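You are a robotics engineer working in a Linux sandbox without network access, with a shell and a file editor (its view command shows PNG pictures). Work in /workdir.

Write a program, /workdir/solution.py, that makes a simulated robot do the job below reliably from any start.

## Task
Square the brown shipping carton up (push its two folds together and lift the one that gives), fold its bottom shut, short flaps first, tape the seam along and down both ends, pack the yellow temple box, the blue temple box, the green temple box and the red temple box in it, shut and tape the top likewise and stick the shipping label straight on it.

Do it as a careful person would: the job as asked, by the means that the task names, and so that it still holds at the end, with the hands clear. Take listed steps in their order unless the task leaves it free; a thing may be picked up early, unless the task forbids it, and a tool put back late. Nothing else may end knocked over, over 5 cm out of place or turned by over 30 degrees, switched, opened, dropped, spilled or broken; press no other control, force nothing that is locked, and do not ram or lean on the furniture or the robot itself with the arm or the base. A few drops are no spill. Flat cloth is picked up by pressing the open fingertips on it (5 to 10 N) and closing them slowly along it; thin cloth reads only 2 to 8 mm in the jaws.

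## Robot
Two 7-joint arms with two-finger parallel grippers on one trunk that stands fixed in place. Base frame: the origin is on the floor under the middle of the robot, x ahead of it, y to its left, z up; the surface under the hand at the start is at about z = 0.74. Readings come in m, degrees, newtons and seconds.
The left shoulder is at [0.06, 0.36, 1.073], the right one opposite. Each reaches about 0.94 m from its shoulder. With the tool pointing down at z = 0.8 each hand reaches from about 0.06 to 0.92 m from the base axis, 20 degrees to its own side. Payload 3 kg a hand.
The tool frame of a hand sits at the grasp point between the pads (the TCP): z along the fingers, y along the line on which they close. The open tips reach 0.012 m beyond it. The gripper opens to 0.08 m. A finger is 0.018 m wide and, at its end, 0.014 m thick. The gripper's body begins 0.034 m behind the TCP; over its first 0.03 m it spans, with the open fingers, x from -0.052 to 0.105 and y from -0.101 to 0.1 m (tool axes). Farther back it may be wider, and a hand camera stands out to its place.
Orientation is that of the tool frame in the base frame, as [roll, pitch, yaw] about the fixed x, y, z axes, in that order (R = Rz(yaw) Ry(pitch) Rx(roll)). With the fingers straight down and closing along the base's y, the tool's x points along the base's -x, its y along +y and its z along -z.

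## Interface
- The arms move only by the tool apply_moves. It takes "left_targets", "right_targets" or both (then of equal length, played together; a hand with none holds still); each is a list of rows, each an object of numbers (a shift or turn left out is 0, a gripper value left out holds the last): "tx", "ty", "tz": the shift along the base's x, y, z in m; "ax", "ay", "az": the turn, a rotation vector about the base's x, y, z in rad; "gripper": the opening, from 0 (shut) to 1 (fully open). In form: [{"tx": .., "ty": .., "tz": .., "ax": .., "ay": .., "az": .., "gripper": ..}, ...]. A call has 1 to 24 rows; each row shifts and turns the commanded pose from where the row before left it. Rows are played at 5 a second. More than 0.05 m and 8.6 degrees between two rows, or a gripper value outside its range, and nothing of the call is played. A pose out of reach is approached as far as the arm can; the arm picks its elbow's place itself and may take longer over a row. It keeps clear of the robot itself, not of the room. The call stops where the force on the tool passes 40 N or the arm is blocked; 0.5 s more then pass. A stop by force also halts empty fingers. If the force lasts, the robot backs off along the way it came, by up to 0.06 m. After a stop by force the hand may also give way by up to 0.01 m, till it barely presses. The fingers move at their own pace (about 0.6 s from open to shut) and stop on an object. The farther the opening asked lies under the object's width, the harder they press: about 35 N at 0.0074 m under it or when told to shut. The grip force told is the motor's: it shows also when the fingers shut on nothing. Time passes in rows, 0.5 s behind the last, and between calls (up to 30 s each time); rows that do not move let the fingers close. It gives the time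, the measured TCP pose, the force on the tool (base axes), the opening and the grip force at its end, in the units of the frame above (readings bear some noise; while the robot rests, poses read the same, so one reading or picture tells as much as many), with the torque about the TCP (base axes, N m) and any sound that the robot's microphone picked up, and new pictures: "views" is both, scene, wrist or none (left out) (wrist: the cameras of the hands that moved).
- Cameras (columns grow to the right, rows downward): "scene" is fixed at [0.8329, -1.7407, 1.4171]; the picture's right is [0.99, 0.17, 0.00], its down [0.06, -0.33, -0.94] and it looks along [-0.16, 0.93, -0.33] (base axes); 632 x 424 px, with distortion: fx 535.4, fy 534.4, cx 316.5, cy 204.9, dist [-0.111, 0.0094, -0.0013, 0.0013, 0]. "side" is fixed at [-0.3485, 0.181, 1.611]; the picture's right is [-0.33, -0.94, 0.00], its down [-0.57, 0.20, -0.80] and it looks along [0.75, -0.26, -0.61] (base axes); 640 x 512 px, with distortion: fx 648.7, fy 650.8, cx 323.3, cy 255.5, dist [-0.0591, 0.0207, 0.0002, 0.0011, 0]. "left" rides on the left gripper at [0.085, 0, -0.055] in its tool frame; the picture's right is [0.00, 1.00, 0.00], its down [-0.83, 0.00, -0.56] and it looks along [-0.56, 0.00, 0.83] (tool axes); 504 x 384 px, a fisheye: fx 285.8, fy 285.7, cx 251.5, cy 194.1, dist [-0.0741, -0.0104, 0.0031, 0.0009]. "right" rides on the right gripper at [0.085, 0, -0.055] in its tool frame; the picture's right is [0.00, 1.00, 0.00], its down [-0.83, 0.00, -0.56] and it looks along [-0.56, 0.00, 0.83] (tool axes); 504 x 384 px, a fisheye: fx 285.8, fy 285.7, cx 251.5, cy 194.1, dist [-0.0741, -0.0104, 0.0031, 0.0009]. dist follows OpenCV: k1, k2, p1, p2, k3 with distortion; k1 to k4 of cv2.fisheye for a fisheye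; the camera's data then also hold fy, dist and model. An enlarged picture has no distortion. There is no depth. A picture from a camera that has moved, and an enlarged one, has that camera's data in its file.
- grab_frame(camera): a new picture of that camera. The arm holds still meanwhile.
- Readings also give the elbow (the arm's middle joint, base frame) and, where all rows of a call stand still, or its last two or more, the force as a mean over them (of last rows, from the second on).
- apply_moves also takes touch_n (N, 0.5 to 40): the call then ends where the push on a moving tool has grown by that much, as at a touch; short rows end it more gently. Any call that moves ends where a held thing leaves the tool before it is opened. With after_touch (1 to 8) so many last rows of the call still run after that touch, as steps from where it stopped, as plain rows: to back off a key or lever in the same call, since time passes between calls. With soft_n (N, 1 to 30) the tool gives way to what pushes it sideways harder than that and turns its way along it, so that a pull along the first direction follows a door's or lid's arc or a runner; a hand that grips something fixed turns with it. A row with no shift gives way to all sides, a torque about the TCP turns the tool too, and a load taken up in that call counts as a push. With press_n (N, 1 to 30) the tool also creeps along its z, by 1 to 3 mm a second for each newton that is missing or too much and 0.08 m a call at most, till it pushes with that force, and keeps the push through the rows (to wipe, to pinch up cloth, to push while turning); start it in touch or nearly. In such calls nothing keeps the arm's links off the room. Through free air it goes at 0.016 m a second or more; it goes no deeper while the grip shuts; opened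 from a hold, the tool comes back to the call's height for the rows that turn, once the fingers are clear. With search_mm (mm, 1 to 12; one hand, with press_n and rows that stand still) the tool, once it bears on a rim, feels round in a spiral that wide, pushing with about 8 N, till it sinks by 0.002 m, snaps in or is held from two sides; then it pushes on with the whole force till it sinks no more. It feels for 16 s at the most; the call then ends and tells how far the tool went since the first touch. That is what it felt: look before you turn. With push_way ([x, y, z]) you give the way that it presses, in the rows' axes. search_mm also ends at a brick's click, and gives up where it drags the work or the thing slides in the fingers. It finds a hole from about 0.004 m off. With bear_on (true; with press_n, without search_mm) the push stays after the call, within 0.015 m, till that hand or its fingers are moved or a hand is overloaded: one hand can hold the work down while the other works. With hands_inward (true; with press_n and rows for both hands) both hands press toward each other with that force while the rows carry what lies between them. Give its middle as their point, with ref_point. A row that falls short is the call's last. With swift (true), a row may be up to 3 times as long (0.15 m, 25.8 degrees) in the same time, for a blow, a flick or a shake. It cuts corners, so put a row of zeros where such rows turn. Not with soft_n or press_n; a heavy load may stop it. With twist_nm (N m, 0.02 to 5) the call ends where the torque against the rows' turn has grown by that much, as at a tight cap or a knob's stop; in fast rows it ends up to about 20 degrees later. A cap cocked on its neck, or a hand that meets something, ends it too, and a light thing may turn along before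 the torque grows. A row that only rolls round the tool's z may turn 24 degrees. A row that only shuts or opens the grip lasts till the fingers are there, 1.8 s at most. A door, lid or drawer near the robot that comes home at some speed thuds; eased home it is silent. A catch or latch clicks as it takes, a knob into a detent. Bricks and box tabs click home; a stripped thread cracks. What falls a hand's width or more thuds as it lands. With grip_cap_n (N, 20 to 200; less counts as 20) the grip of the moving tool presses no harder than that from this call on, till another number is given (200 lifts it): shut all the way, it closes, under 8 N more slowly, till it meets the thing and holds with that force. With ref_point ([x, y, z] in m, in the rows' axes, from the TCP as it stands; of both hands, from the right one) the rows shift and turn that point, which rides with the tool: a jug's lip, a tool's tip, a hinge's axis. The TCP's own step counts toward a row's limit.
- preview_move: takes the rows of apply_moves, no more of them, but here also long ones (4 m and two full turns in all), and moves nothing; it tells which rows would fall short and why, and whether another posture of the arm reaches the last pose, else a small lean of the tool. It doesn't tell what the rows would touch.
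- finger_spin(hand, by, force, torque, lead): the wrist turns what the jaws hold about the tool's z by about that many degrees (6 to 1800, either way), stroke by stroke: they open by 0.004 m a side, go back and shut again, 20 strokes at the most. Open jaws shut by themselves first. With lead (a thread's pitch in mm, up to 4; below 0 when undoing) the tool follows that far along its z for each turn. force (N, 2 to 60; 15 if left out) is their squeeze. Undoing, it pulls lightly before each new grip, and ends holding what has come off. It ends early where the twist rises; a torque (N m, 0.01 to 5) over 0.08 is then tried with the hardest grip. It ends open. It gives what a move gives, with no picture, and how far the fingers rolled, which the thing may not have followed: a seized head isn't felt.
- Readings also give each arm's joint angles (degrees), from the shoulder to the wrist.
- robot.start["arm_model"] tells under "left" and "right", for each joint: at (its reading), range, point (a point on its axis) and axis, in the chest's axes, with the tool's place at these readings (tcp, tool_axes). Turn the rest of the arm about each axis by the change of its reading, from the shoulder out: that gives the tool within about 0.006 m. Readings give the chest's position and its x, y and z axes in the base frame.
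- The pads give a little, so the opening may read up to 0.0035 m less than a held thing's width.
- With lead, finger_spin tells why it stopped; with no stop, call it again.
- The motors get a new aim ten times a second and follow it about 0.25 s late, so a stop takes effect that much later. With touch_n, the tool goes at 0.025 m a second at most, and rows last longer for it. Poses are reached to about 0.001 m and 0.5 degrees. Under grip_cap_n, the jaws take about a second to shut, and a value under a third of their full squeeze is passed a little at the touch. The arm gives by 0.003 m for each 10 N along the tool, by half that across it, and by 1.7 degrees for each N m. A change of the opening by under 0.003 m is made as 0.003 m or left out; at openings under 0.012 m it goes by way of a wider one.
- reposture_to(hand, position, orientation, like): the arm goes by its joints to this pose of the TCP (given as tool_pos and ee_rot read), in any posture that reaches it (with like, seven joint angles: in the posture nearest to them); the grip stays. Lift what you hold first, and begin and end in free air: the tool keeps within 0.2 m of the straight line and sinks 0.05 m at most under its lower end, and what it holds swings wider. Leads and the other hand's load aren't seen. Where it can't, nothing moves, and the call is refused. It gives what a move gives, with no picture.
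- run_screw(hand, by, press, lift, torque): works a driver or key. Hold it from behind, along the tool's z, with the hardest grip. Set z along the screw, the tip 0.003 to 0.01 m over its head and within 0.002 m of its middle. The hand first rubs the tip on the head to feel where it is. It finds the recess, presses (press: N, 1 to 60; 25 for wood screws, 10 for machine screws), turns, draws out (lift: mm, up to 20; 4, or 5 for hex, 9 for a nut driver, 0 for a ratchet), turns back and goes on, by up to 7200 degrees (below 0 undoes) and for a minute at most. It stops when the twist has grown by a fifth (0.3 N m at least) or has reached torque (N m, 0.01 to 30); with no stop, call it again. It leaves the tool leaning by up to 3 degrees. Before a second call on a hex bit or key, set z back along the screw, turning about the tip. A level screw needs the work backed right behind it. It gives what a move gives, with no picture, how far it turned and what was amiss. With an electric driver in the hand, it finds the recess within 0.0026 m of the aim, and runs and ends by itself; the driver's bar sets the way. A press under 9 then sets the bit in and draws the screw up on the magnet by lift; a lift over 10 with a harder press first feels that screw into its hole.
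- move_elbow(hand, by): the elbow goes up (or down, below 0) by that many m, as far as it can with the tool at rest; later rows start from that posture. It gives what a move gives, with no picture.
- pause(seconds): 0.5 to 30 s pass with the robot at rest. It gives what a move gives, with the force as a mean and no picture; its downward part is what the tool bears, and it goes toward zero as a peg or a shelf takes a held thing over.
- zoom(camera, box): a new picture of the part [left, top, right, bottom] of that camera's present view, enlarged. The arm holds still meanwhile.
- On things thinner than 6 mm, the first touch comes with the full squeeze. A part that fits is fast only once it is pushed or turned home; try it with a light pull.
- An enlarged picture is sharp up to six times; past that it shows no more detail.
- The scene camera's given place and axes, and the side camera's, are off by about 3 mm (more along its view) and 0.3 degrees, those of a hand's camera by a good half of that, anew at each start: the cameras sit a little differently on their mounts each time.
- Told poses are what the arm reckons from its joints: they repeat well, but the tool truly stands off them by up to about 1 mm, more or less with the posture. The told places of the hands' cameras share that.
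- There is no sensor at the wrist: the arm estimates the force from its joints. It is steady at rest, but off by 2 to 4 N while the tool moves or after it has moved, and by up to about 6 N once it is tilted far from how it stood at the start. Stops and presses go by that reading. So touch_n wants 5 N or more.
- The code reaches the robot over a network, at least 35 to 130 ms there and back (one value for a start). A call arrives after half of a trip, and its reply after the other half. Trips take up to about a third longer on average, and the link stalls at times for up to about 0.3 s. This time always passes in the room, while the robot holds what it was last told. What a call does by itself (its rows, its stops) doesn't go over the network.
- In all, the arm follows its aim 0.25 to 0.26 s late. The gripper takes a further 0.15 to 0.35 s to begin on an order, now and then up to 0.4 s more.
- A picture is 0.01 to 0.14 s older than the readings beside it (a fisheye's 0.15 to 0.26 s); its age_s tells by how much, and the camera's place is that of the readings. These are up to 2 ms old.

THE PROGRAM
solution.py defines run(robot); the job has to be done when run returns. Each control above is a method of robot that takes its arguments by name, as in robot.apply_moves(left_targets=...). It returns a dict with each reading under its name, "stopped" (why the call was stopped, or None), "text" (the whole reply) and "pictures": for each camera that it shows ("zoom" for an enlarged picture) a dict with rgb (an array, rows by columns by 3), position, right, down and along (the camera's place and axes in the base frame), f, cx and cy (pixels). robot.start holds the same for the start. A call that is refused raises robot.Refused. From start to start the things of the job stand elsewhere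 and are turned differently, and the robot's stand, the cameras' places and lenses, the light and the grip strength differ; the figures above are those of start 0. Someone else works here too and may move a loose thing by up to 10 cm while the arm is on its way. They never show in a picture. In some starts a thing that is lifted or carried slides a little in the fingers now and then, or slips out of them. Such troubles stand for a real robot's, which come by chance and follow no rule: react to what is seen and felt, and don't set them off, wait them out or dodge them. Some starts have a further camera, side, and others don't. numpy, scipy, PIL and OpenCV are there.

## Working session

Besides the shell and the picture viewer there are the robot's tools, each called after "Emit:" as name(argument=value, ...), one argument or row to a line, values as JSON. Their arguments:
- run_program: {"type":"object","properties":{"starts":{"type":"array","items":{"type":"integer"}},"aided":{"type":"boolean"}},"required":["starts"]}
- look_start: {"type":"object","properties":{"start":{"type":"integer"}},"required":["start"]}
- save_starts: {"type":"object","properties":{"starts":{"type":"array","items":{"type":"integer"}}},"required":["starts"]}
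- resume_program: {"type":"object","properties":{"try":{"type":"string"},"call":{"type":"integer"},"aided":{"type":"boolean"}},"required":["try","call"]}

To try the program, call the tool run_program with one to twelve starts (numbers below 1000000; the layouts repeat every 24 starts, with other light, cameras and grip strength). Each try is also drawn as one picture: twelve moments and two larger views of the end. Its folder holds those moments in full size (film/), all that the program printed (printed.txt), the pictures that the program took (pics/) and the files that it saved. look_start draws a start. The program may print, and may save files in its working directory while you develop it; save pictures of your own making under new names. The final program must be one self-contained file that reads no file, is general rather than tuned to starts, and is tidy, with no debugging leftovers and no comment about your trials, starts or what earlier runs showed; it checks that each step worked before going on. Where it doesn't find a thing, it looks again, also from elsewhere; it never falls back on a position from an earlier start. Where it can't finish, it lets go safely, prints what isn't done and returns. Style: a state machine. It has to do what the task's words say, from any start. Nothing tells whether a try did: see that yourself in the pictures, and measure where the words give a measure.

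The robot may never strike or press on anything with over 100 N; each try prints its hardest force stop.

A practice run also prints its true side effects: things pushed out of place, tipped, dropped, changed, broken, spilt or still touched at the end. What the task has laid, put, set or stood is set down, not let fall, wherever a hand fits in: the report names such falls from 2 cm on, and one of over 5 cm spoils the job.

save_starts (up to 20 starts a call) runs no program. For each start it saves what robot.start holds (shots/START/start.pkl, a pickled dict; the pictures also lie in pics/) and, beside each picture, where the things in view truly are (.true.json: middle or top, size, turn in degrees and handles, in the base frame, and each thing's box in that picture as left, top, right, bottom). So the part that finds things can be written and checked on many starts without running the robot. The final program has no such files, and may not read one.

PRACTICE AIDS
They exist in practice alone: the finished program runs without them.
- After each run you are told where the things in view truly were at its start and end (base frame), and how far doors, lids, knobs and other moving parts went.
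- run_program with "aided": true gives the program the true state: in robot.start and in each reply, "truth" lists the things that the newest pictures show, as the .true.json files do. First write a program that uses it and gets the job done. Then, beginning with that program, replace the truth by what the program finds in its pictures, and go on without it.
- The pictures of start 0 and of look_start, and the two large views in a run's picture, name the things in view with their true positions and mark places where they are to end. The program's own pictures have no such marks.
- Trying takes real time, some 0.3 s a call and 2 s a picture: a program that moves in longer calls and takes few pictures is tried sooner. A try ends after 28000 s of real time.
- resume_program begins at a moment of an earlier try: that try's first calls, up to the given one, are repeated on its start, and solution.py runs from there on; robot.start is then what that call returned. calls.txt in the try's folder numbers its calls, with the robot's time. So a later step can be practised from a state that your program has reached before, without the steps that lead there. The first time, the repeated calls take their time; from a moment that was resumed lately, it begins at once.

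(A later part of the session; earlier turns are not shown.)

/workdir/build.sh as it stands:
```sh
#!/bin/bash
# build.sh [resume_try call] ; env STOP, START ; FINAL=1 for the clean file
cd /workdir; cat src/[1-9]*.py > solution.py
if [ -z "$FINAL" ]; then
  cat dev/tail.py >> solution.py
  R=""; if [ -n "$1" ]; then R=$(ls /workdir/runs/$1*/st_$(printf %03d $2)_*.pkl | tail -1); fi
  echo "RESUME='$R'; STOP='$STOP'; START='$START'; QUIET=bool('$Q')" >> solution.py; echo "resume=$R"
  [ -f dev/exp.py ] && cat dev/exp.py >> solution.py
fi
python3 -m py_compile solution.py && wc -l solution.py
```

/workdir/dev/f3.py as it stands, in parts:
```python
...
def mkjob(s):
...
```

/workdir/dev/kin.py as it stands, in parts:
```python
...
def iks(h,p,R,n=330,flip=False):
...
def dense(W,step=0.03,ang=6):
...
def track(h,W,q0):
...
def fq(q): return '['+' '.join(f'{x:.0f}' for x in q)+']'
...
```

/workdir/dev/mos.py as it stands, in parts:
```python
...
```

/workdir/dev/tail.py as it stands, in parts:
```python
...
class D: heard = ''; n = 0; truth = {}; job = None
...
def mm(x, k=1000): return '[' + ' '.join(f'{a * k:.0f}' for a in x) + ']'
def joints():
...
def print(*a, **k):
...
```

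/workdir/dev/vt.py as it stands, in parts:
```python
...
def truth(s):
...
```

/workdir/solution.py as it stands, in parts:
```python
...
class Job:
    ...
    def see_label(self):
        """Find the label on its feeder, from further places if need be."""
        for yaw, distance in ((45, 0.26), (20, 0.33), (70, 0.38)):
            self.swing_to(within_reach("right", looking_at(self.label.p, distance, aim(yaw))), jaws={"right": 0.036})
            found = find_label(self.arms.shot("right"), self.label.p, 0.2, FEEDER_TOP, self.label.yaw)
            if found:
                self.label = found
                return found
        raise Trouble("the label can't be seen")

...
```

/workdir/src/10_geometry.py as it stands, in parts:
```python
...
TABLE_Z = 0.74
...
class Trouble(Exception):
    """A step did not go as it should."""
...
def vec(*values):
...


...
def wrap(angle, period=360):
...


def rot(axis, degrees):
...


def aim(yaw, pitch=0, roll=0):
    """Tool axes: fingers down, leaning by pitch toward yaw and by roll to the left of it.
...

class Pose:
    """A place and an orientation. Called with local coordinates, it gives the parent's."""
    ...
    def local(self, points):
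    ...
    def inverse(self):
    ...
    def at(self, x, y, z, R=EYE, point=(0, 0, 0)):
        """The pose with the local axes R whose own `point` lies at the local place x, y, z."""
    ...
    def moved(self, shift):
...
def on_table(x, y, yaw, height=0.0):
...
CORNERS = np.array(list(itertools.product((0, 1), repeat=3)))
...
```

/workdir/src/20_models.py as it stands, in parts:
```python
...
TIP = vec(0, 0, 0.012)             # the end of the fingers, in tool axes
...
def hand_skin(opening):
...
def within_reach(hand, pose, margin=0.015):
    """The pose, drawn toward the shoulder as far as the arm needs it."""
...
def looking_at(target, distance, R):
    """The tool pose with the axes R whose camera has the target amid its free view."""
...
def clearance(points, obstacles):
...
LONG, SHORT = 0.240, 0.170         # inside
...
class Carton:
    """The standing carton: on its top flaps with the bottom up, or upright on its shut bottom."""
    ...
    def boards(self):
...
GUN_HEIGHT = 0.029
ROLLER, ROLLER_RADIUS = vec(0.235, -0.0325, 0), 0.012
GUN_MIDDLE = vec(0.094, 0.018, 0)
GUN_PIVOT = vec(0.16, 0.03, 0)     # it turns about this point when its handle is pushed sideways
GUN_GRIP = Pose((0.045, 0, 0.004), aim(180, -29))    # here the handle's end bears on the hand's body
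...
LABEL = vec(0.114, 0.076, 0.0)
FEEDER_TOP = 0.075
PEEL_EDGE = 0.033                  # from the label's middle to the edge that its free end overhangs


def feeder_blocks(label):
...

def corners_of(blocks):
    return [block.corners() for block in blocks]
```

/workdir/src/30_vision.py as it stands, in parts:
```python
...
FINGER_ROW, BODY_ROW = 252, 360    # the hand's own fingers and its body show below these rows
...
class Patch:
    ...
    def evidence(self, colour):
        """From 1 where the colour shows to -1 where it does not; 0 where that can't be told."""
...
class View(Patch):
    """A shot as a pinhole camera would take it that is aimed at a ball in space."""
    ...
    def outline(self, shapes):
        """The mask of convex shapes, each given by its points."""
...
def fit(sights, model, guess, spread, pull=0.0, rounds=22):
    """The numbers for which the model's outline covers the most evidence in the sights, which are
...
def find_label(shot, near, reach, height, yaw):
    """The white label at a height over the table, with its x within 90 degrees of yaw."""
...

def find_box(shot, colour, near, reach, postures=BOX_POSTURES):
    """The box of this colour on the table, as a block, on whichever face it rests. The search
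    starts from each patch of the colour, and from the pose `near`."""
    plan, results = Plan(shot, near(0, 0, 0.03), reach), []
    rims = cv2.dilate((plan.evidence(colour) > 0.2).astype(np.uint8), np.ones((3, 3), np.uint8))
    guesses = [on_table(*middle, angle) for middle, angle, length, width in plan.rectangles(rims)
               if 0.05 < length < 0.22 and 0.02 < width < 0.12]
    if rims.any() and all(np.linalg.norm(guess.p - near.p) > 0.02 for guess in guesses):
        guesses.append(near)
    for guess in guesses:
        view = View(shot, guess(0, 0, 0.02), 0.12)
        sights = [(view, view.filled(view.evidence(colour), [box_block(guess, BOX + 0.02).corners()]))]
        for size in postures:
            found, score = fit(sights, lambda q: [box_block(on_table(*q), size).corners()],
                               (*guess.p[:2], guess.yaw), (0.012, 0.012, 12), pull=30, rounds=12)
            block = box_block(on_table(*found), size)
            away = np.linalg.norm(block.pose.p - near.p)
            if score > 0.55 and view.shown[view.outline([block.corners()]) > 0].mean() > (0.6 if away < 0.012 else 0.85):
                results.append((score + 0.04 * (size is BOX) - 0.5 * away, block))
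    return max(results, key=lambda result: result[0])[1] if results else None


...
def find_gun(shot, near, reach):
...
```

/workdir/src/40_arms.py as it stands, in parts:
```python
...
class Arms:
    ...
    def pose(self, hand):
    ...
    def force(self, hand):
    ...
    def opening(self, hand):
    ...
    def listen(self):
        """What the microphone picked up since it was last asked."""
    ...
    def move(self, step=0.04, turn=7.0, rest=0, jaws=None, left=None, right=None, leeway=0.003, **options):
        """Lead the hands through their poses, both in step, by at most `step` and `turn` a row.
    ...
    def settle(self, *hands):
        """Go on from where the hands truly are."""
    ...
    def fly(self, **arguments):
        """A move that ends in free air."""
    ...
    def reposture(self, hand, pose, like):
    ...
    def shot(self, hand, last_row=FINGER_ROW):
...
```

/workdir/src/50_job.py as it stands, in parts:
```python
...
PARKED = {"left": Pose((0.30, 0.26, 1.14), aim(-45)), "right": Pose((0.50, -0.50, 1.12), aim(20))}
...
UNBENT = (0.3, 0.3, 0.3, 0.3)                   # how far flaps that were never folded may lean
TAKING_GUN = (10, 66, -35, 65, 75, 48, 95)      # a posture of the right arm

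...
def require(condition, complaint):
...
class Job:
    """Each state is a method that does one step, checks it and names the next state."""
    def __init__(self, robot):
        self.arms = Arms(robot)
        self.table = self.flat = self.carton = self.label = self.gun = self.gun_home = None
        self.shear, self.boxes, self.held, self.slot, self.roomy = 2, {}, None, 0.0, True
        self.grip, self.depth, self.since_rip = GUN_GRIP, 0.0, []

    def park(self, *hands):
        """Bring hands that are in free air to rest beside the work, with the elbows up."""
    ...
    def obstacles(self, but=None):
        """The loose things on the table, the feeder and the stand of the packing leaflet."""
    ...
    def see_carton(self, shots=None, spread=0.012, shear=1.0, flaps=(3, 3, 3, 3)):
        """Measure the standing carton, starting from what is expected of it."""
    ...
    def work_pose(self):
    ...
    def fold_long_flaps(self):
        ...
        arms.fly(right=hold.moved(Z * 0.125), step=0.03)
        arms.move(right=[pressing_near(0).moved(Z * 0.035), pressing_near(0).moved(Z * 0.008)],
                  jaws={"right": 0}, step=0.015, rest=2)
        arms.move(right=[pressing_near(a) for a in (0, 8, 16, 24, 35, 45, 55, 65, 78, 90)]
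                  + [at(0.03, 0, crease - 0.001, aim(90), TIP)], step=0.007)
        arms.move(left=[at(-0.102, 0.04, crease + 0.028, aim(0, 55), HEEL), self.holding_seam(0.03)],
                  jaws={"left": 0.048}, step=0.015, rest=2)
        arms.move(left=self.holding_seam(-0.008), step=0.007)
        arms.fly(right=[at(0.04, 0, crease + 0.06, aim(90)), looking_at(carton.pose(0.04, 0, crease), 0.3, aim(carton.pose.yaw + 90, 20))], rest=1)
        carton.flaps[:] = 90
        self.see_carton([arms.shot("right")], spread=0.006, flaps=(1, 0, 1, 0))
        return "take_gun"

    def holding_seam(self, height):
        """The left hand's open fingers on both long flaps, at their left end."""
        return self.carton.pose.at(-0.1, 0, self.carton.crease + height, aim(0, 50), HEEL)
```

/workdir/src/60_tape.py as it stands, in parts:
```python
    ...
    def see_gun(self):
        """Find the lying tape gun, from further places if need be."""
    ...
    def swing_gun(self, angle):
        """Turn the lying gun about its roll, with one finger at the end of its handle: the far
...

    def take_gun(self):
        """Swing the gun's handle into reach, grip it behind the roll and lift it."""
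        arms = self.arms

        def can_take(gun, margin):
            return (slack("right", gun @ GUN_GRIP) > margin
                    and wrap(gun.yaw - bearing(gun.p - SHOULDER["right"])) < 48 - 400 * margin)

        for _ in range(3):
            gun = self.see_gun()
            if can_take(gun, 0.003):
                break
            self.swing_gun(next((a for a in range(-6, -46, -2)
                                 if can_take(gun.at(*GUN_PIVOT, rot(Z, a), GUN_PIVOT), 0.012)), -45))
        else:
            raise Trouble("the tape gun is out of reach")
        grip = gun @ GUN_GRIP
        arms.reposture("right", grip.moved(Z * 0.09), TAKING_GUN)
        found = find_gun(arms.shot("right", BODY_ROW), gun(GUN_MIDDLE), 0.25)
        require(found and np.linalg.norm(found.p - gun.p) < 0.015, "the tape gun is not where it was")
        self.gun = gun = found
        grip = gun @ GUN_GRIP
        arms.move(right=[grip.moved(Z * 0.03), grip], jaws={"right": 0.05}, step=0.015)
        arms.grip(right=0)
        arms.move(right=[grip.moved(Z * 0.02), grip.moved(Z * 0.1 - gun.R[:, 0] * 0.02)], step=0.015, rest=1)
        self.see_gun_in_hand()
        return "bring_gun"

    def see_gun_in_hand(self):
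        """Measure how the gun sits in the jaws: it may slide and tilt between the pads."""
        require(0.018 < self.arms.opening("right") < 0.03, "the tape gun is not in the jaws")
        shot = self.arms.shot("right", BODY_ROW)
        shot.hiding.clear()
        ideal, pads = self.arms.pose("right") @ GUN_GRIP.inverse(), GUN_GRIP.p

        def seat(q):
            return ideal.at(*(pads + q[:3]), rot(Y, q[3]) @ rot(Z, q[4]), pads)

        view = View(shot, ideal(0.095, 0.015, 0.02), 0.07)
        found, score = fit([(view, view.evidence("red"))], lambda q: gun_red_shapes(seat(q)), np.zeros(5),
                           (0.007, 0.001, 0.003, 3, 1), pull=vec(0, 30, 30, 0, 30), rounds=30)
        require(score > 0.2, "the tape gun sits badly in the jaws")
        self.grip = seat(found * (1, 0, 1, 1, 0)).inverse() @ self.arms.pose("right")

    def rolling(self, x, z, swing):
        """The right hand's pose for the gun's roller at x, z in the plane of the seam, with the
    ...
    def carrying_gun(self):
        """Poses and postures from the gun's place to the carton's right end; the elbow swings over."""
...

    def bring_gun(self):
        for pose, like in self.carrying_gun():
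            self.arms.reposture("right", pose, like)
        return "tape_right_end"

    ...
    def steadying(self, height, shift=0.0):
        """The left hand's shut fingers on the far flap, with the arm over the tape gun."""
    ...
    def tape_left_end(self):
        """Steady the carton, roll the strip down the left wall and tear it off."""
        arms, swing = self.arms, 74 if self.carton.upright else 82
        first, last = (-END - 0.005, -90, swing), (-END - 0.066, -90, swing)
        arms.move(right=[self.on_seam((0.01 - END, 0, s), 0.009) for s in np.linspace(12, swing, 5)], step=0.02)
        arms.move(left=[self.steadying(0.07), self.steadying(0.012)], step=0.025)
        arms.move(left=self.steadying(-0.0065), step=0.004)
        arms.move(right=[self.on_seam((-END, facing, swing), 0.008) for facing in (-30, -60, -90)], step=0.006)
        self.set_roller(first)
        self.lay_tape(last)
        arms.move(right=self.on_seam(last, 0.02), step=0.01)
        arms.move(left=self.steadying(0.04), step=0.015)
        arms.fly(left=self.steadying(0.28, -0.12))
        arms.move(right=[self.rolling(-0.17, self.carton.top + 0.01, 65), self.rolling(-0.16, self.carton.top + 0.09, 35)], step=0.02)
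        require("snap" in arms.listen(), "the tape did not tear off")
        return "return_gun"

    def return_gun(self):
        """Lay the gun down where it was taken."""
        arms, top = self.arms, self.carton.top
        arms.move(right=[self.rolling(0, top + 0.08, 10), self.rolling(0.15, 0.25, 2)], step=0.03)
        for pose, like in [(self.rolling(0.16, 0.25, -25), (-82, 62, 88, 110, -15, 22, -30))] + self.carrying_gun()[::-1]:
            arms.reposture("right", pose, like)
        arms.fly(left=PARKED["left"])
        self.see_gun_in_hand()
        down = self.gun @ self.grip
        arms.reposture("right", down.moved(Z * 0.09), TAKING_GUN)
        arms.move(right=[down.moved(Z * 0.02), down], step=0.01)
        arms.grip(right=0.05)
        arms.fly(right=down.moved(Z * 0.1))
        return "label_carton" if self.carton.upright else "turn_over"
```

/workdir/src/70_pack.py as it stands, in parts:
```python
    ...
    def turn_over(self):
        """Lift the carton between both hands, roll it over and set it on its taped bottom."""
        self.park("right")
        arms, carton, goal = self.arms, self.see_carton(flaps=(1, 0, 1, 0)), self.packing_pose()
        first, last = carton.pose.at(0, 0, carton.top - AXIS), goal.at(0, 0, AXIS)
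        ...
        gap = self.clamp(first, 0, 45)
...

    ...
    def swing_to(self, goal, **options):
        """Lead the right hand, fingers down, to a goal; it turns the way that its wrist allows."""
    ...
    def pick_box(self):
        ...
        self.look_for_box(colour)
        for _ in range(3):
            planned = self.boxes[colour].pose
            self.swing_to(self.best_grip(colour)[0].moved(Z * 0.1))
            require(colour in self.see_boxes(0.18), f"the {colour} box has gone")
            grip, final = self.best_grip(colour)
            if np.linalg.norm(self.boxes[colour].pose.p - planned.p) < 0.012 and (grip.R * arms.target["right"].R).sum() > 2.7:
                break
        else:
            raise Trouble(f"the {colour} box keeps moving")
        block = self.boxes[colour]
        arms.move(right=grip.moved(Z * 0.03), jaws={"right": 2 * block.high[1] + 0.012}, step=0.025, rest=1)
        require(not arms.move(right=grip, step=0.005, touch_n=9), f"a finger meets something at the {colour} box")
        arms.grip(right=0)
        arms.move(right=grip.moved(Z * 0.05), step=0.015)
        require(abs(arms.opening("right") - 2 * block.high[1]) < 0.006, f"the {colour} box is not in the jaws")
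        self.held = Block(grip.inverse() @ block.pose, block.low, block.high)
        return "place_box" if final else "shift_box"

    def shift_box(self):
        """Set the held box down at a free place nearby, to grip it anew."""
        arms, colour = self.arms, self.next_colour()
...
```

View /tmp/m.png

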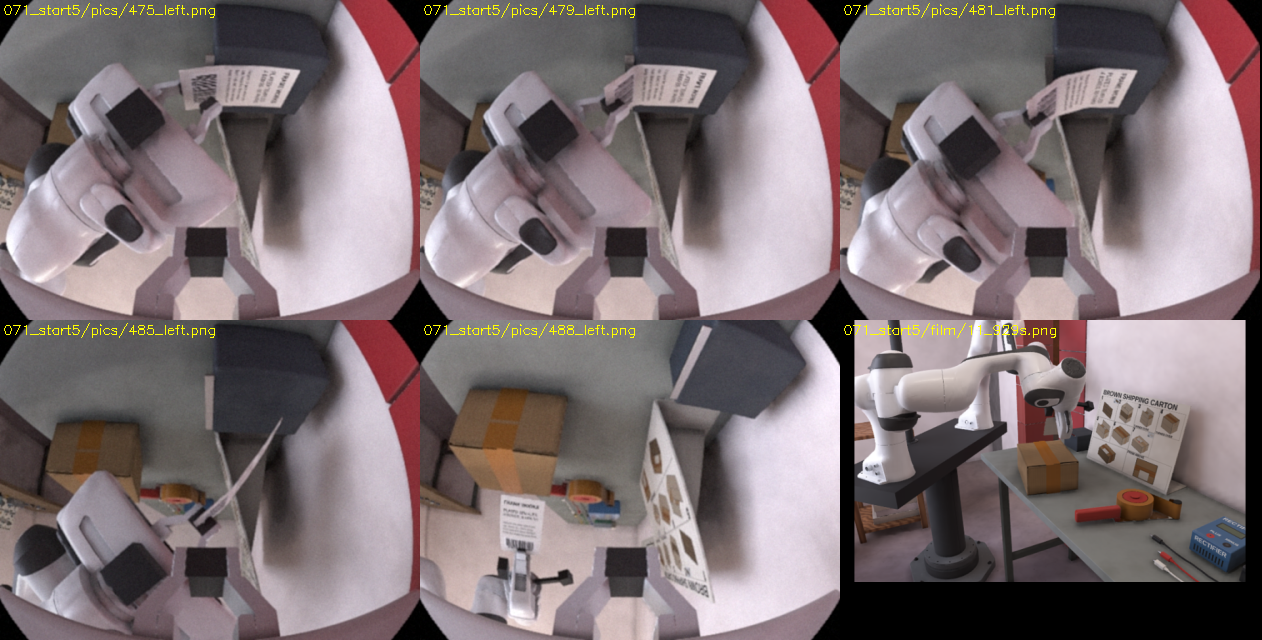

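```bash
cd /workdir; tail -5 runs/071_start5/log.txt | cut -c1-330; grep -n "apply\|repost" runs/071_start5/calls.txt | tail -3
```

```text
429 apply_moves t=923.3 r[630 114 934] F[2 1 -0] w0.2 q[-12 55 57 100 -111 21 -19]    | Kb90 Kt90 Fb90 Ft90 Lt90 Lw88 Rt90  cart[-6 1] 0.5
430 grab_frame t=None     | Kb90 Kt90 Fb90 Ft90 Lt90 Lw88 Rt90  cart[-6 1] 0.5
431 apply_moves t=924.7 l[570 121 977] F[-9 33 -0] w0.0 q[133 -13 -107 145 15 -5 -33] r[630 89 943] F[11 -34 -0] w0.2 q[-17 54 58 103 -111 18 -20]   left hand out of reach, approached as far as the arm can: row 3 (row 3: the arm would meet the other arm; short by 0.022 m and 2.0 degrees) | Kb90 Kt90 Fb90 Ft90 Lt90 Lw88 Rt90  car
432 apply_moves t=928.6 r[671 -231 975] F[1 1 -2] w0.2 q[-56 84 89 92 -36 81 -176]    | Kb90 Kt90 Fb90 Ft90 Lt90 Lw88 Rt90  cart[-6 1] 0.5
433 grab_frame t=None     | Kb90 Kt90 Fb90 Ft90 Lt90 Lw88 Rt90  cart[-6 1] 0.5
429:429 923.3 s apply_moves
431:431 924.7 s apply_moves
432:432 928.6 s apply_moves
```

```bash
cd /workdir; cat > dev/exp.py <<'EOF'
def lab(tag, F=None, shot='left'):
    j = D.job; a = j.arms; F = F or L0
    if shot: a.shot(shot)
    t = D.truth.get('shipping label'); H = a.pose('right')
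    print(D.n, tag, 'L', mm(F.local(t['centre'])), t['yaw'], t['tilt'], mm(np.array(t['foot_top_z']) - F.p[2]), 'inhand', mm(H.local(t['centre'])), 'tip', mm(F.local(H(TIP))), 'F', mm(a.force('right') @ F.R, 1), f"w{a.opening('right')*1000:.1f}", a.listen().split(), t['n'] - D.n)
def lay_label(s):
    global L0
    a = s.arms; c = s.carton
    def pin(L, x, z, p=42): return L.at(x - 0.057, 0, z, rot(Z, -90) @ aim(0, 0, 90 - p) @ rot(Z, 180), TIP)
    L0 = G = c.pose.at(0.016, 0.0435, c.top, rot(Z, 180))
    a.fly(left=a.target['left'].moved(Z * 0.12)); s.park('left')
    a.fly(left=looking_at(G(0, 0, 0.02), 0.26, aim(c.pose.yaw, 30)))
    a.move(right=pin(G, 0.053, 0.085), step=0.01, rest=1); lab('hover')
    for x, z in ((0.051, 0.075), (0.036, 0.06), (0.024, 0.04), (0.020, 0.026), (0.020, 0.017)):
        a.move(right=pin(G, x, z), step=0.004, rest=1); lab(f'{x} {z}')
    return 'free_label'
def free_label(s):
    global L0
    a = s.arms; c = s.carton
    def pin(L, x, z, p=42): return L.at(x - 0.057, 0, z, rot(Z, -90) @ aim(0, 0, 90 - p) @ rot(Z, 180), TIP)
    L0 = G = c.pose.at(0.016, 0.0435, c.top, rot(Z, 180))
    a.move(right=pin(G, 0.024, 0.021), jaws={'right': 0.012}, rest=3); lab('open')
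    for x, z in ((0.012, 0.021), (0.0, 0.021), (-0.02, 0.025), (-0.04, 0.06)):
        a.move(right=pin(G, x, z), step=0.004, rest=1); lab(f'{x} {z}')
    return 'rub_label'
Job.lay_label = lay_label; Job.free_label = free_label
EOF
./build.sh 071_start5 433
```

```text
resume=/workdir/runs/071_start5/st_433_lay_label.pkl
1677 solution.py
```

Emit:
resume_program(
  try="071_start5",
  call=433,
  aided=true,
)

```text
start 5: the program ran to its end; ended at 958 s after 25 calls; force stops 0; side effects: none; picture: runs/072_start5/film.png
truly, at the start (base frame, m): brown shipping carton middle [0.602, -0.241, 0.742], turned -36.0 degrees; yellow temple box middle [0.492, -0.093, 0.757], turned 49.0 degrees; brown shipping carton inside top [0.576, -0.277, 0.828], turned -36.0 degrees; blue temple box middle [0.384, -0.05, 0.757], turned 55.0 degrees; green temple box middle [0.571, 0.023, 0.757], turned -160.0 degrees; red temple box middle [0.501, 0.105, 0.757], turned -163.0 degrees; shipping label middle [0.656, 0.141, 0.815], turned -48.0 degrees; label feeder middle [0.676, 0.158, 0.777], turned -48.0 degrees; brown shipping carton left bottom flap middle [0.521, -0.294, 0.749], turned to 0.0 degrees (shut 90.0, open 0.0); brown shipping carton front bottom flap middle [0.547, -0.317, 0.742], turned to 0.0 degrees (shut 90.0, open 0.0); brown shipping carton left wall middle [0.573, -0.221, 0.749], turned to 2.0 degrees (shut 90.0, open 0.0); brown shipping carton left top flap middle [0.626, -0.148, 0.749], turned to 0.0 degrees (shut 90.0, open 0.0); brown shipping carton back bottom flap middle [0.685, -0.416, 0.752], turned to 0.0 degrees (shut 90.0, open 0.0); brown shipping carton front top flap middle [0.656, -0.165, 0.742], turned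 to 0.0 degrees (shut 90.0, open 0.0); brown shipping carton back wall middle [0.74, -0.34, 0.752], turned to 178.0 degrees (shut 90.0, open 0.0); brown shipping carton right bottom flap middle [0.716, -0.433, 0.745], turned to -0.0 degrees (shut 90.0, open 0.0)
truly, at the end (base frame, m): brown shipping carton middle [0.699, -0.183, 0.792], turned -61.0 degrees; shipping label middle [0.66, -0.211, 0.845], turned 27.0 degrees; brown shipping carton right top flap middle [0.661, -0.297, 0.839], turned to 89.9 degrees (shut 90.0, open 0.0); brown shipping carton right wall middle [0.682, -0.334, 0.792], turned to 87.9 degrees (shut 90.0, open 0.0); brown shipping carton front top flap middle [0.661, -0.204, 0.843], turned to 90.1 degrees (shut 90.0, open 0.0); brown shipping carton back top flap middle [0.587, -0.251, 0.843], turned to 90.1 degrees (shut 90.0, open 0.0); brown shipping carton left top flap middle [0.588, -0.158, 0.839], turned to 89.9 degrees (shut 90.0, open 0.0); brown shipping carton back wall middle [0.549, -0.272, 0.792], turned to 92.1 degrees (shut 90.0, open 0.0); brown shipping carton back bottom flap middle [0.587, -0.251, 0.742], turned to 90.0 degrees (shut 90.0, open 0.0); brown shipping carton left wall middle [0.566, -0.121, 0.792], turned to 87.9 degrees (shut 90.0, open 0.0); red tape gun middle [0.922, -0.424, 0.769], turned 28.0 degrees; carton leaflet middle [0.93, -0.077, 0.888], turned -41.0 degrees; label feeder middle [0.675, 0.158, 0.777], turned -48.0 degrees; black plug middle [1.016, -0.53, 0.746], turned -172.0 degrees
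truly, parts that move: brown shipping carton left bottom flap turns from 90 (shut) to 0 (open) degrees: 0 at the start, 0 to 0 on the way, 0 at the end; brown shipping carton front bottom flap turns from 90 (shut) to 0 (open) degrees: 0 at the start, 0 to 90 on the way, 90 at the end; brown shipping carton left wall turns from 90 (shut) to 0 (open) degrees: 2 at the start, 2 to 87.9 on the way, 87.9 at the end; brown shipping carton left top flap turns from 90 (shut) to 0 (open) degrees: 0 at the start, 0 to 89.9 on the way, 89.9 at the end; brown shipping carton back bottom flap turns from 90 (shut) to 0 (open) degrees: 0 at the start, 0 to 90 on the way, 90 at the end; brown shipping carton front top flap turns from 90 (shut) to 0 (open) degrees: 0 at the start, 0 to 90.2 on the way, 90.1 at the end; brown shipping carton back wall turns from 90 (shut) to 0 (open) degrees: 178 at the start, 92.1 to 178 on the way, 92.1 at the end; brown shipping carton right bottom flap turns from 90 (shut) to 0 (open) degrees: -0 at the start, -0 to -0 on the way, -0 at the end
433 lay_label t=929 real=0
438 hover L [40 3 53] 27.0 53 [8 97] inhand [-3 8 53] tip [15 1 86] F [0 -1 -2] w0.2 [] 0
440 0.051 0.075 L [38 3 42] 27.0 52 [-2 86] inhand [-4 8 53] tip [13 1 75] F [1 -1 -1] w0.2 [] 0
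442 0.036 0.06 L [30 3 35] 27.0 40 [-2 72] inhand [-3 -3 53] tip [-3 2 61] F [1 -0 -2] w0.2 [] 0
444 0.024 0.04 L [22 3 25] 27.0 27 [-1 52] inhand [-3 -13 50] tip [-15 1 41] F [1 -1 -1] w0.2 [] 0
446 0.02 0.026 L [20 3 18] 27.0 17 [-1 38] inhand [-3 -20 47] tip [-19 1 27] F [1 -1 -1] w0.2 [] 0
448 0.02 0.017 L [21 3 14] 27.0 6 [-1 29] inhand [-3 -24 45] tip [-19 1 18] F [-1 -1 -0] w0.2 [] 0
448 free_label t=948 real=27
450 open L [21 4 14] 27.0 4 [-1 29] inhand [-3 -18 44] tip [-15 1 22] F [-3 -1 -2] w12.2 [] 0
452 0.012 0.021 L [18 3 11] 27.0 12 [-1 23] inhand [-3 -22 53] tip [-27 1 22] F [1 -2 -3] w12.2 [] 0
454 0.0 0.021 L [16 3 -1] 27.0 1 [-1 -0] inhand [-4 -20 68] tip [-39 1 22] F [2 -1 -1] w12.2 [] 0
456 -0.02 0.025 L [16 3 -1] 27.0 1 [-1 -0] inhand [-5 -30 85] tip [-59 1 26] F [1 -0 -2] w12.2 [] 0
458 -0.04 0.06 L [16 3 -1] 27.0 1 [-1 -0] inhand [-6 -18 124] tip [-79 1 62] F [0 -2 -3] w12.2 [] 0
458 end rub_label real=39
```

```bash
cd /workdir; python3 dev/mos.py /tmp/m.png 3 420 $(ls runs/072_start5/pics/*_left.png | tail -11 | sed -n '1p;4p;6p;7p;9p;11p')
```

```text
(no output)
```

View /tmp/m.png

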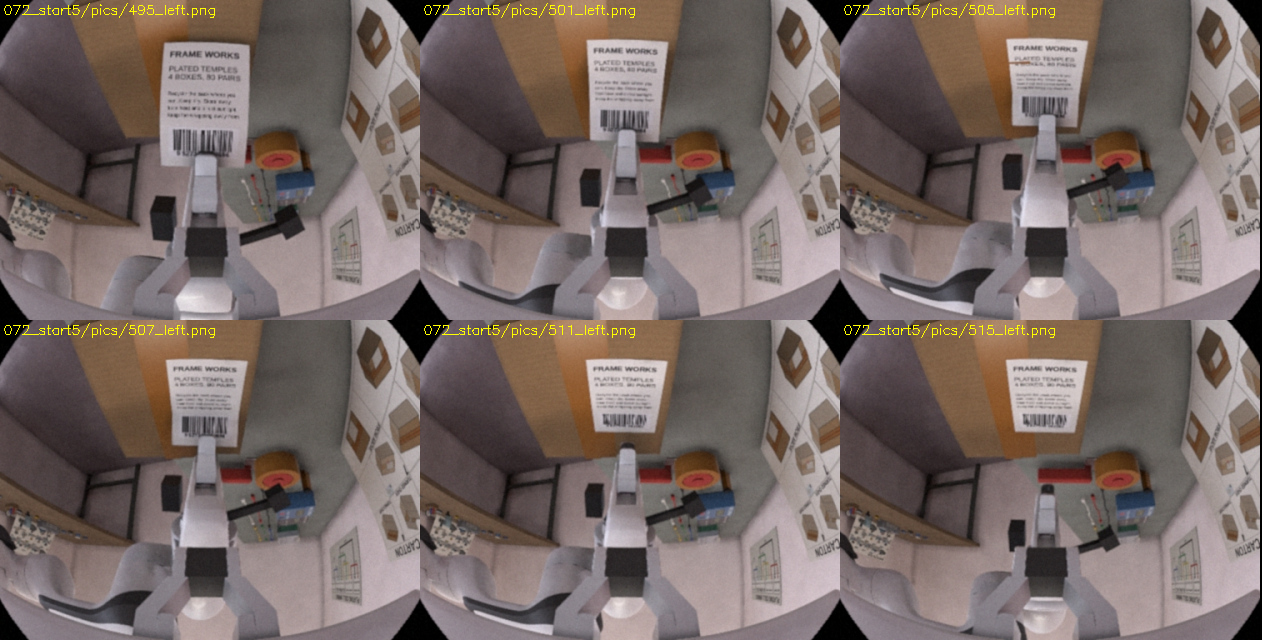

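```bash
cd /workdir; rm dev/exp.py; cat > src/80_label.py <<'EOF'

    # ---- labelling

    def see_label(self):
        """Find the label on its feeder, from further places if need be."""
        for yaw, distance in ((45, 0.26), (20, 0.33), (70, 0.38)):
            self.swing_to(within_reach("right", looking_at(self.label.p, distance, aim(yaw))), jaws={"right": 0.024})
            found = find_label(self.arms.shot("right"), self.label.p, 0.2, FEEDER_TOP, self.label.yaw)
            if found:
                self.label = found
                return found
        raise Trouble("the label is not on its feeder")

    def take_label(self):
        """Pinch the label's free end and peel it off the feeder."""
        arms = self.arms
        self.park("right")
        self.see_carton(flaps=SHUT)
        self.park("left")
        label = self.see_label()
        arms.fly(right=Pose(label(-0.16, 0, 0.19), aim(label.yaw + 45)))
        arms.reposture("right", pinching(label, -0.09, 0.15), (-25, 50, 55, 120, -110, 20, -25))
        arms.fly(right=pinching(label, -0.025, 0.04), step=0.025)
        arms.move(right=pinching(label, -0.015, 0.005), step=0.012)
        require(not arms.move(right=[pinching(label, 0.024, 0.005), pinching(label, 0.02, 0.016)], step=0.005, touch_n=9),
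                "a finger meets the feeder")
        arms.grip(right=0)
        arms.move(right=[pinching(label, x, z) for x, z in ((0.022, 0.03), (0.03, 0.06), (0.03, 0.115))], step=0.008)
        return "lay_label"

    def label_place(self, y=SHORT / 4):
        """A pose on the carton's top for the label, with its free end to the right."""
        return self.carton.pose.at(0.016, y, self.carton.top, rot(Z, 180))

    def lay_label(self):
        """Look how the label hangs, let its far end touch the far flap and roll the rest down."""
        arms, middle, goal = self.arms, self.label_place(0), self.label_place()
        hover = pinching(middle, 0.05, 0.095)
        arms.move(right=[pinching(self.label, -0.04, 0.14), hover.moved(Z * 0.035)], step=0.025, turn=5)
        arms.fly(right=hover, left=looking_at(middle(0.03, 0, 0.03), 0.33, aim(self.carton.pose.yaw, 15)), rest=1)

        def hanging(q):
            return middle.at(q[0], q[1], 0.095, rot(Z, q[2]) @ rot(Y, q[3]), (0.016 - LABEL[0] / 2, 0, 0))

        found, score = fit(label_sights(arms.shot("left"), self.carton), lambda q: [hanging(q)((CORNERS - 0.5) * LABEL)],
                           (-0.007, 0, 0, 52), (0.004, 0.005, 4, 2), pull=vec(30, 0, 0, 30))
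        require(score > 0.5, "the label is not in the jaws")
        aimed = goal @ middle.at(found[0], found[1], 0, rot(Z, found[2]), (-0.007, 0, 0)).inverse() @ middle
        way = ((0.05, 0.095), (0.05, 0.075), (0.036, 0.06), (0.024, 0.04), (0.02, 0.026), (0.02, 0.017))
        arms.move(right=[pinching(aimed, x, z) for x, z in way], step=0.005, rest=1)
        arms.move(right=pinching(aimed, 0.022, 0.021), jaws={"right": 0.012}, rest=3)
        arms.move(right=pinching(aimed, -0.02, 0.022), step=0.005)
        arms.fly(right=pinching(aimed, -0.05, 0.16), left=PARKED["left"])
        return "press_label"

    def see_stuck_label(self):
        """Measure the label that lies on the carton's top."""
        goal = self.label_place()
        self.swing_to(looking_at(goal.p, 0.3, aim(goal.yaw, -15)), jaws={"right": 0})
        shot = self.arms.shot("right")
        self.see_carton([shot], flaps=SHUT)
        found, score = fit(label_sights(shot, self.carton), lambda q: [goal.at(*q[:2], 0, rot(Z, q[2]))((CORNERS - 0.5) * LABEL)],
                           np.zeros(3), (0.02, 0.015, 8))
        require(score > 0.5, "the label does not lie on the carton")
        return goal.at(*found[:2], 0, rot(Z, found[2]))

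    def press_label(self):
        """Dab the label down all over, and see that it is straight."""
        arms = self.arms
        self.park("right")
        label, places = self.see_stuck_label(), np.linspace(0.048, -0.048, 6)

        def dabbing(x, z):
            return label.at(x, 0, z, aim(0), TIP)

        arms.fly(right=dabbing(places[0], 0.012))
        require(arms.move(right=dabbing(places[0], -0.008), step=0.002, touch_n=7), "the carton's top is not felt")
        depth = label.local(arms.pose("right")(TIP))[2] - 0.0025
        for opening in (0, 0.026, 0.048):
            arms.move(right=dabbing(places[0], 0.007), jaws={"right": opening}, step=0.005, rest=3)
            arms.move(right=[dabbing(x, z) for x in places for z in (0.007, depth, depth, 0.007)], step=0.007)
            places = places[::-1]
        arms.fly(right=dabbing(places[0], 0.1))
        skew = wrap(self.see_stuck_label().yaw - self.carton.pose.yaw, 180)
        self.park("right")
        require(abs(skew) < 5, "the label is not straight")
        return "finish"
EOF
python3 - <<'EOF'
p='src/20_models.py'; s=open(p).read()
s=s.replace('''PEEL_EDGE = 0.033                  # from the label's middle to the edge that its free end overhangs

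''','''
''')
s=s.replace('''def corners_of(blocks):''','''def pinching(label, x, z):
    """The right hand with one fingertip over the other, x from a label's free end and z above it."""
    return label.at(x - LABEL[0] / 2, 0, z, rot(Z, -90) @ aim(0, 0, 48) @ rot(Z, 180), TIP)


def corners_of(blocks):''')
open(p,'w').write(s)
p='src/30_vision.py'; s=open(p).read()
s=s.replace('''def find_box(''','''def label_sights(shot, carton):
    """Before the carton's top, the label is what has no colour."""
    top = carton.pose.at(0, 0, carton.top)
    view = View(shot, top(0, 0, 0.02), 0.16)
    view.shown &= view.outline([top((CORNERS - 0.5) * (LONG, SHORT, 0))]) > 0
    return [(view, -np.maximum(view.evidence("brown"), view.evidence("orange")))]


def find_box(''',1)
open(p,'w').write(s)
p='src/50_job.py'; s=open(p).read()
s=s.replace('''TAKING_GUN =''','''SHUT = (1, 0, 1, 0)                             # and how far those that are held or taped shut
TAKING_GUN =''')
s=s.replace("flaps=(1, 0, 1, 0)","flaps=SHUT")
s=s.replace("self.gun = self.gun_home = None","self.gun = None\n        self.gun_home = self.gun_place = None")
s=s.replace("self.grip, self.depth, self.since_rip = GUN_GRIP, 0.0, []","self.grip, self.depth, self.since_rip, self.taped = None, 0.0, [], False")
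s=s.replace('''        carton.flaps[:] = 90
''','''        carton.flaps[:], self.taped = 90, False
''')
s=s.replace('''        return "take_gun"

    def holding_seam''','''        return "find_gun_home"

    def holding_seam''')
open(p,'w').write(s)
p='src/70_pack.py'; s=open(p).read()
s=s.replace("flaps=(1, 0, 1, 0)","flaps=SHUT")
open(p,'w').write(s)
p='src/60_tape.py'; s=open(p).read()
s=s.replace('''    def take_gun(self):
        """Swing the gun's handle into reach, grip it behind the roll and lift it."""''','''    def find_gun_home(self):
        """Where someone has moved the gun to, it belongs from now on."""
        last = self.gun
        if np.linalg.norm(self.see_gun()(GUN_MIDDLE) - last(GUN_MIDDLE)) > 0.02 or self.gun_place is None:
            self.gun_home, self.gun_place = self.gun, None
        return "take_gun"

    def take_gun(self):
        """Swing the gun's handle into reach, grip it behind the roll and lift it."""''')
s=s.replace('''        for _ in range(3):
            gun = self.see_gun()
            if can_take(gun, 0.003):
                break
            self.swing_gun(next((a for a in range(-6, -46, -2)
                                 if can_take(gun.at(*GUN_PIVOT, rot(Z, a), GUN_PIVOT), 0.012)), -45))
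        else:
            raise Trouble("the tape gun is out of reach")
        grip = gun @ GUN_GRIP
        arms.reposture("right", grip.moved(Z * 0.09), TAKING_GUN)
        found = find_gun(arms.shot("right", BODY_ROW), gun(GUN_MIDDLE), 0.25)
        require(found and np.linalg.norm(found.p - gun.p) < 0.015, "the tape gun is not where it was")
        self.gun = gun = found
        grip = gun @ GUN_GRIP
        arms.move(right=[grip.moved(Z * 0.03), grip], jaws={"right": 0.05}, step=0.015)
        arms.grip(right=0)
        arms.move(right=[grip.moved(Z * 0.02), grip.moved(Z * 0.1 - gun.R[:, 0] * 0.02)], step=0.015, rest=1)
        self.see_gun_in_hand()
        return "bring_gun"
''','''        if not can_take(self.gun, 0.003):
            self.swing_gun(next((a for a in range(-6, -46, -2)
                                 if can_take(self.gun.at(*GUN_PIVOT, rot(Z, a), GUN_PIVOT), 0.012)), -45))
            require(can_take(self.see_gun(), 0.003), "the tape gun is out of reach")
        arms.reposture("right", (self.gun @ GUN_GRIP).moved(Z * 0.09), TAKING_GUN)
        gun = find_gun(arms.shot("right", BODY_ROW), self.gun(GUN_MIDDLE), 0.25)
        if gun is None or np.linalg.norm(gun.p - self.gun.p) > 0.015:
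            return "find_gun_home"
        self.gun, self.gun_place, grip = gun, self.gun_place or gun, gun @ GUN_GRIP
        arms.move(right=[grip.moved(Z * 0.03), grip], jaws={"right": 0.05}, step=0.015)
        arms.grip(right=0)
        self.grip = GUN_GRIP
        arms.move(right=[grip.moved(Z * 0.02), grip.moved(Z * 0.1 - gun.R[:, 0] * 0.02)], step=0.015, rest=1)
        self.see_gun_in_hand()
        return "lay_gun_down" if self.taped else "bring_gun"

    def holds_gun(self):
        return self.grip is not None and 0.018 < self.arms.opening("right") < 0.032
''')
s=s.replace('''require(0.018 < self.arms.opening("right") < 0.03, "the tape gun is not in the jaws")''','''require(self.holds_gun(), "the tape gun is not in the jaws")''')
a=s.index('        require("snap" in arms.listen(), "the tape did not tear off")')
s=s[:a]+'''        require("snap" in arms.listen(), "the tape did not tear off")
        self.taped = True
        return "return_gun"

    def return_gun(self):
        """Carry the gun back from over the carton; the wrist turns back on the way."""
        arms, way = self.arms, self.carrying_gun()[::-1]
        if arms.joints("right")[4] < -50:
            arms.move(right=[self.rolling(0, self.carton.top + 0.08, 10), self.rolling(0.15, 0.25, 2)], step=0.03)
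            way.insert(0, (self.rolling(0.16, 0.25, -25), (-82, 62, 88, 110, -15, 22, -30)))
        start = min(range(len(way)), key=lambda i: np.abs(np.subtract(way[i][1], arms.joints("right"))).sum())
        for pose, like in way[start:]:
            self.carry_gun(pose, like)
        return "lay_gun_down"

    def lay_gun_down(self):
        """Lay the gun down where it was taken; if the seam is not taped yet, it is taken anew."""
        arms = self.arms
        self.see_gun_in_hand()
        down = self.gun_place @ self.grip
        self.carry_gun(down.moved(Z * 0.09), TAKING_GUN)
        arms.move(right=down.moved(Z * 0.02), step=0.015)
        arms.move(right=down, step=0.005, touch_n=12)
        arms.grip(right=0.05)
        self.gun, self.grip = self.gun_place, None
        arms.fly(right=down.moved(Z * 0.1))
        if not self.taped:
            return "look_again_for_gun"
        arms.fly(left=PARKED["left"])
        return "tidy_gun" if self.carton.upright else "turn_over"

    def tidy_gun(self):
        """Swing the gun's handle back to how it lay."""
        home = self.gun_home
        for _ in range(3):
            angle = wrap(home.yaw - self.see_gun().yaw)
            if abs(angle) < 12:
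                break
            self.swing_gun(np.clip(angle - 4 * np.sign(angle), -35, 35))
        require(abs(angle) < 28 and np.linalg.norm(self.gun(GUN_MIDDLE) - home(GUN_MIDDLE)) < 0.045,
                "the tape gun is not back in its place")
        return "take_label"

    def recover_taping(self):
        """Take the roller off the carton. A gun that is still held is laid down and taken anew."""
        arms, carton = self.arms, self.carton
        arms.settle("left", "right")
        if np.linalg.norm(arms.pose("left").p - self.holding_seam(0).p) > 0.03 and arms.pose("left").p[2] < carton.top + TABLE_Z + 0.2:
            arms.move(left=arms.target["left"].moved(Z * 0.04), step=0.015)
            arms.fly(left=self.steadying(0.28, -0.12))
        gun = arms.pose("right") @ (self.grip or GUN_GRIP).inverse()
        x, _, z = carton.pose.local(gun(ROLLER))
        aside = carton.pose.R[:, 0] * np.sign(x) * 0.015 * (z < carton.top)
        if self.holds_gun() and gun.R[2, 2] > 0.7 and gun.p[2] < TABLE_Z + 0.2:
            arms.fly(right=arms.target["right"].moved(Z * 0.03), step=0.015)
            return "lay_gun_down"
        arms.fly(right=[arms.target["right"].moved(aside + Z * rise) for rise in (0, max(carton.top + 0.06 - z, 0))], step=0.02)
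        if self.holds_gun():
            return "return_gun"
        self.gun, self.grip = on_table(*gun(GUN_MIDDLE)[:2], self.gun.yaw, GUN_HEIGHT).at(*-GUN_MIDDLE), None
        self.park("right")
        return "look_again_for_gun"

    def look_again_for_gun(self):
        """After a mishap, measure the carton and the gun anew."""
        self.see_shut_carton()
        self.see_gun()
        return "take_gun"
'''
s=s.replace('''    def bring_gun(self):
        for pose, like in self.carrying_gun():
            self.arms.reposture("right", pose, like)
''','''    def carry_gun(self, pose, like):
        self.arms.reposture("right", pose, like)
        require(self.holds_gun(), "the tape gun has left the jaws")

    def bring_gun(self):
        for pose, like in self.carrying_gun():
            self.carry_gun(pose, like)
''')
open(p,'w').write(s)
p='src/50_job.py'; s=open(p).read()
a=s.index('        arms.fly(right=[at(0.04, 0, crease + 0.06, aim(90)), looking_at'); b=s.index('    def holding_seam')
s=s[:a]+'''        arms.move(right=at(0.04, 0, crease + 0.06, aim(90)))
        carton.flaps[:], self.taped = 90, False
        self.see_shut_carton()
        return "find_gun_home"

    def see_shut_carton(self):
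        """Measure the shut carton with the right hand alone; the left one may be holding it."""
        pose = self.carton.pose
        self.arms.fly(right=looking_at(pose(0.04, 0, self.carton.crease), 0.3, aim(pose.yaw + 90, 20)), rest=1)
        self.see_carton([self.arms.shot("right")], spread=0.006, flaps=SHUT)

'''+s[b:]
open(p,'w').write(s)
EOF
cat > src/90_run.py <<'EOF'

    def finish(self):
        return None


# ---------------------------------------------------------------- the state machine

RECOVERY = {**dict.fromkeys(("check_packing", "pick_box", "shift_box", "place_box", "recover_packing"), "recover_packing"),
            **dict.fromkeys(("take_gun", "bring_gun", "tape_right_end", "tape_seam", "tape_left_end", "return_gun", "lay_gun_down"), "recover_taping")}
EOF
cat >> dev/tail.py <<'EOF'
_ssl = Job.see_stuck_label
def ssl(s):
    r = _ssl(s); t = D.truth.get('shipping label'); K = s.carton.pose
    print(f"  {D.n} stuck {mm(K.local(r.p)[:2])} {wrap(r.yaw - K.yaw, 180):.1f} s{LOG[-1]:.2f}", f"true{mm(K.local(t['centre']))} {wrap(t['yaw'] - D.truth['carton']['yaw'], 90):.0f} tilt{t['tilt']}" if t else ''); return r
Job.see_stuck_label = ssl
EOF
cat > /tmp/a.py <<'EOF'
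exec(open('/workdir/dev/f3.py').read().split("if __name__")[0])
import kin
from kin import fq
sk=hand_skin(0.024)
for s in range(24):
    j=mkjob(s)
    if j is None or j.label is None: continue
    j.boxes={}; j.carton=Carton(j.work_pose(),True,90,[90]*4); L=j.label; mid=j.label_place(0)
    P=[pinching(L,*a) for a in((-.09,.15),(-.025,.04),(-.015,.005),(.024,.005),(.03,.115),(-.04,.14))]+[pinching(mid,.05,.13),pinching(j.label_place(),.02,.017)]
    W=[(p.p,p.R) for p in P]; D=[Pose(*w) for w in kin.dense(W)]
    Q=kin.iks('right',*W[0]); q=Q[np.abs(Q-(-25,50,55,120,-110,20,-25)).sum(1).argmin()]; m,T=kin.track('right',W,q)
    print(s,'leaf',round(min(clearance(d(sk),j.obstacles()[-1:]) for d in D)*1000),'cart',round(min(clearance(d(sk),j.carton.boards()) for d in D[:-8])*1000),round(m),fq(q),fq(T[-1]))
EOF
python3 /tmp/a.py
```

```text
0 leaf 18 cart 56 6 [-48 50 80 133 -119 20 -22] [-61 93 85 92 -45 86 -183]
1 leaf 74 cart 3 7 [-62 50 89 144 -124 33 -6] [-52 92 84 83 -43 85 -184]
2 leaf 45 cart 44 7 [-39 43 74 127 -120 20 -9] [-52 92 84 83 -43 85 -184]
3 leaf 45 cart 44 7 [-39 43 74 127 -120 20 -9] [-52 92 84 83 -43 85 -184]
4 leaf 60 cart 3 4 [-55 50 81 136 -120 20 -21] [-52 95 87 82 -46 87 -182]
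5 leaf -14 cart 72 7 [-34 41 71 124 -119 20 -6] [-61 92 84 92 -44 85 -183]
6 leaf -27 cart 50 7 [-40 49 71 121 -112 16 -26] [-61 92 84 92 -44 85 -183]
7 leaf 45 cart 44 7 [-39 43 74 127 -120 20 -9] [-52 92 84 83 -43 85 -184]
8 leaf 47 cart 3 4 [-55 49 81 135 -121 21 -18] [-52 95 87 82 -46 87 -182]
9 leaf 112 cart 73 -2 [-26 10 68 135 -122 15 31] [-32 42 53 103 -156 -33 1]
10 leaf 45 cart 44 7 [-39 43 74 127 -120 20 -9] [-52 92 84 83 -43 85 -184]
11 leaf 26 cart 74 -2 [-25 32 71 127 -115 31 11] [-26 37 43 105 -142 -33 -9]
12 leaf 22 cart 41 7 [-29 35 56 121 -111 -6 -26] [-52 92 84 83 -43 85 -184]
16 leaf 45 cart 44 7 [-39 43 74 127 -120 20 -9] [-52 92 84 83 -43 85 -184]
17 leaf 45 cart 44 7 [-39 43 74 127 -120 20 -9] [-52 92 84 83 -43 85 -184]
18 leaf 45 cart 44 7 [-39 43 74 127 -120 20 -9] [-52 92 84 83 -43 85 -184]
19 leaf 45 cart 44 7 [-39 43 74 127 -120 20 -9] [-52 92 84 83 -43 85 -184]
20 leaf -35 cart 31 -2 [-39 33 58 125 -115 -10 -26] [-26 38 43 105 -141 -33 -11]
21 leaf 45 cart 44 7 [-39 43 74 127 -120 20 -9] [-52 92 84 83 -43 85 -184]
22 leaf -24 cart 70 6 [-27 37 55 120 -101 -3 -36] [-61 93 85 92 -45 86 -183]
```

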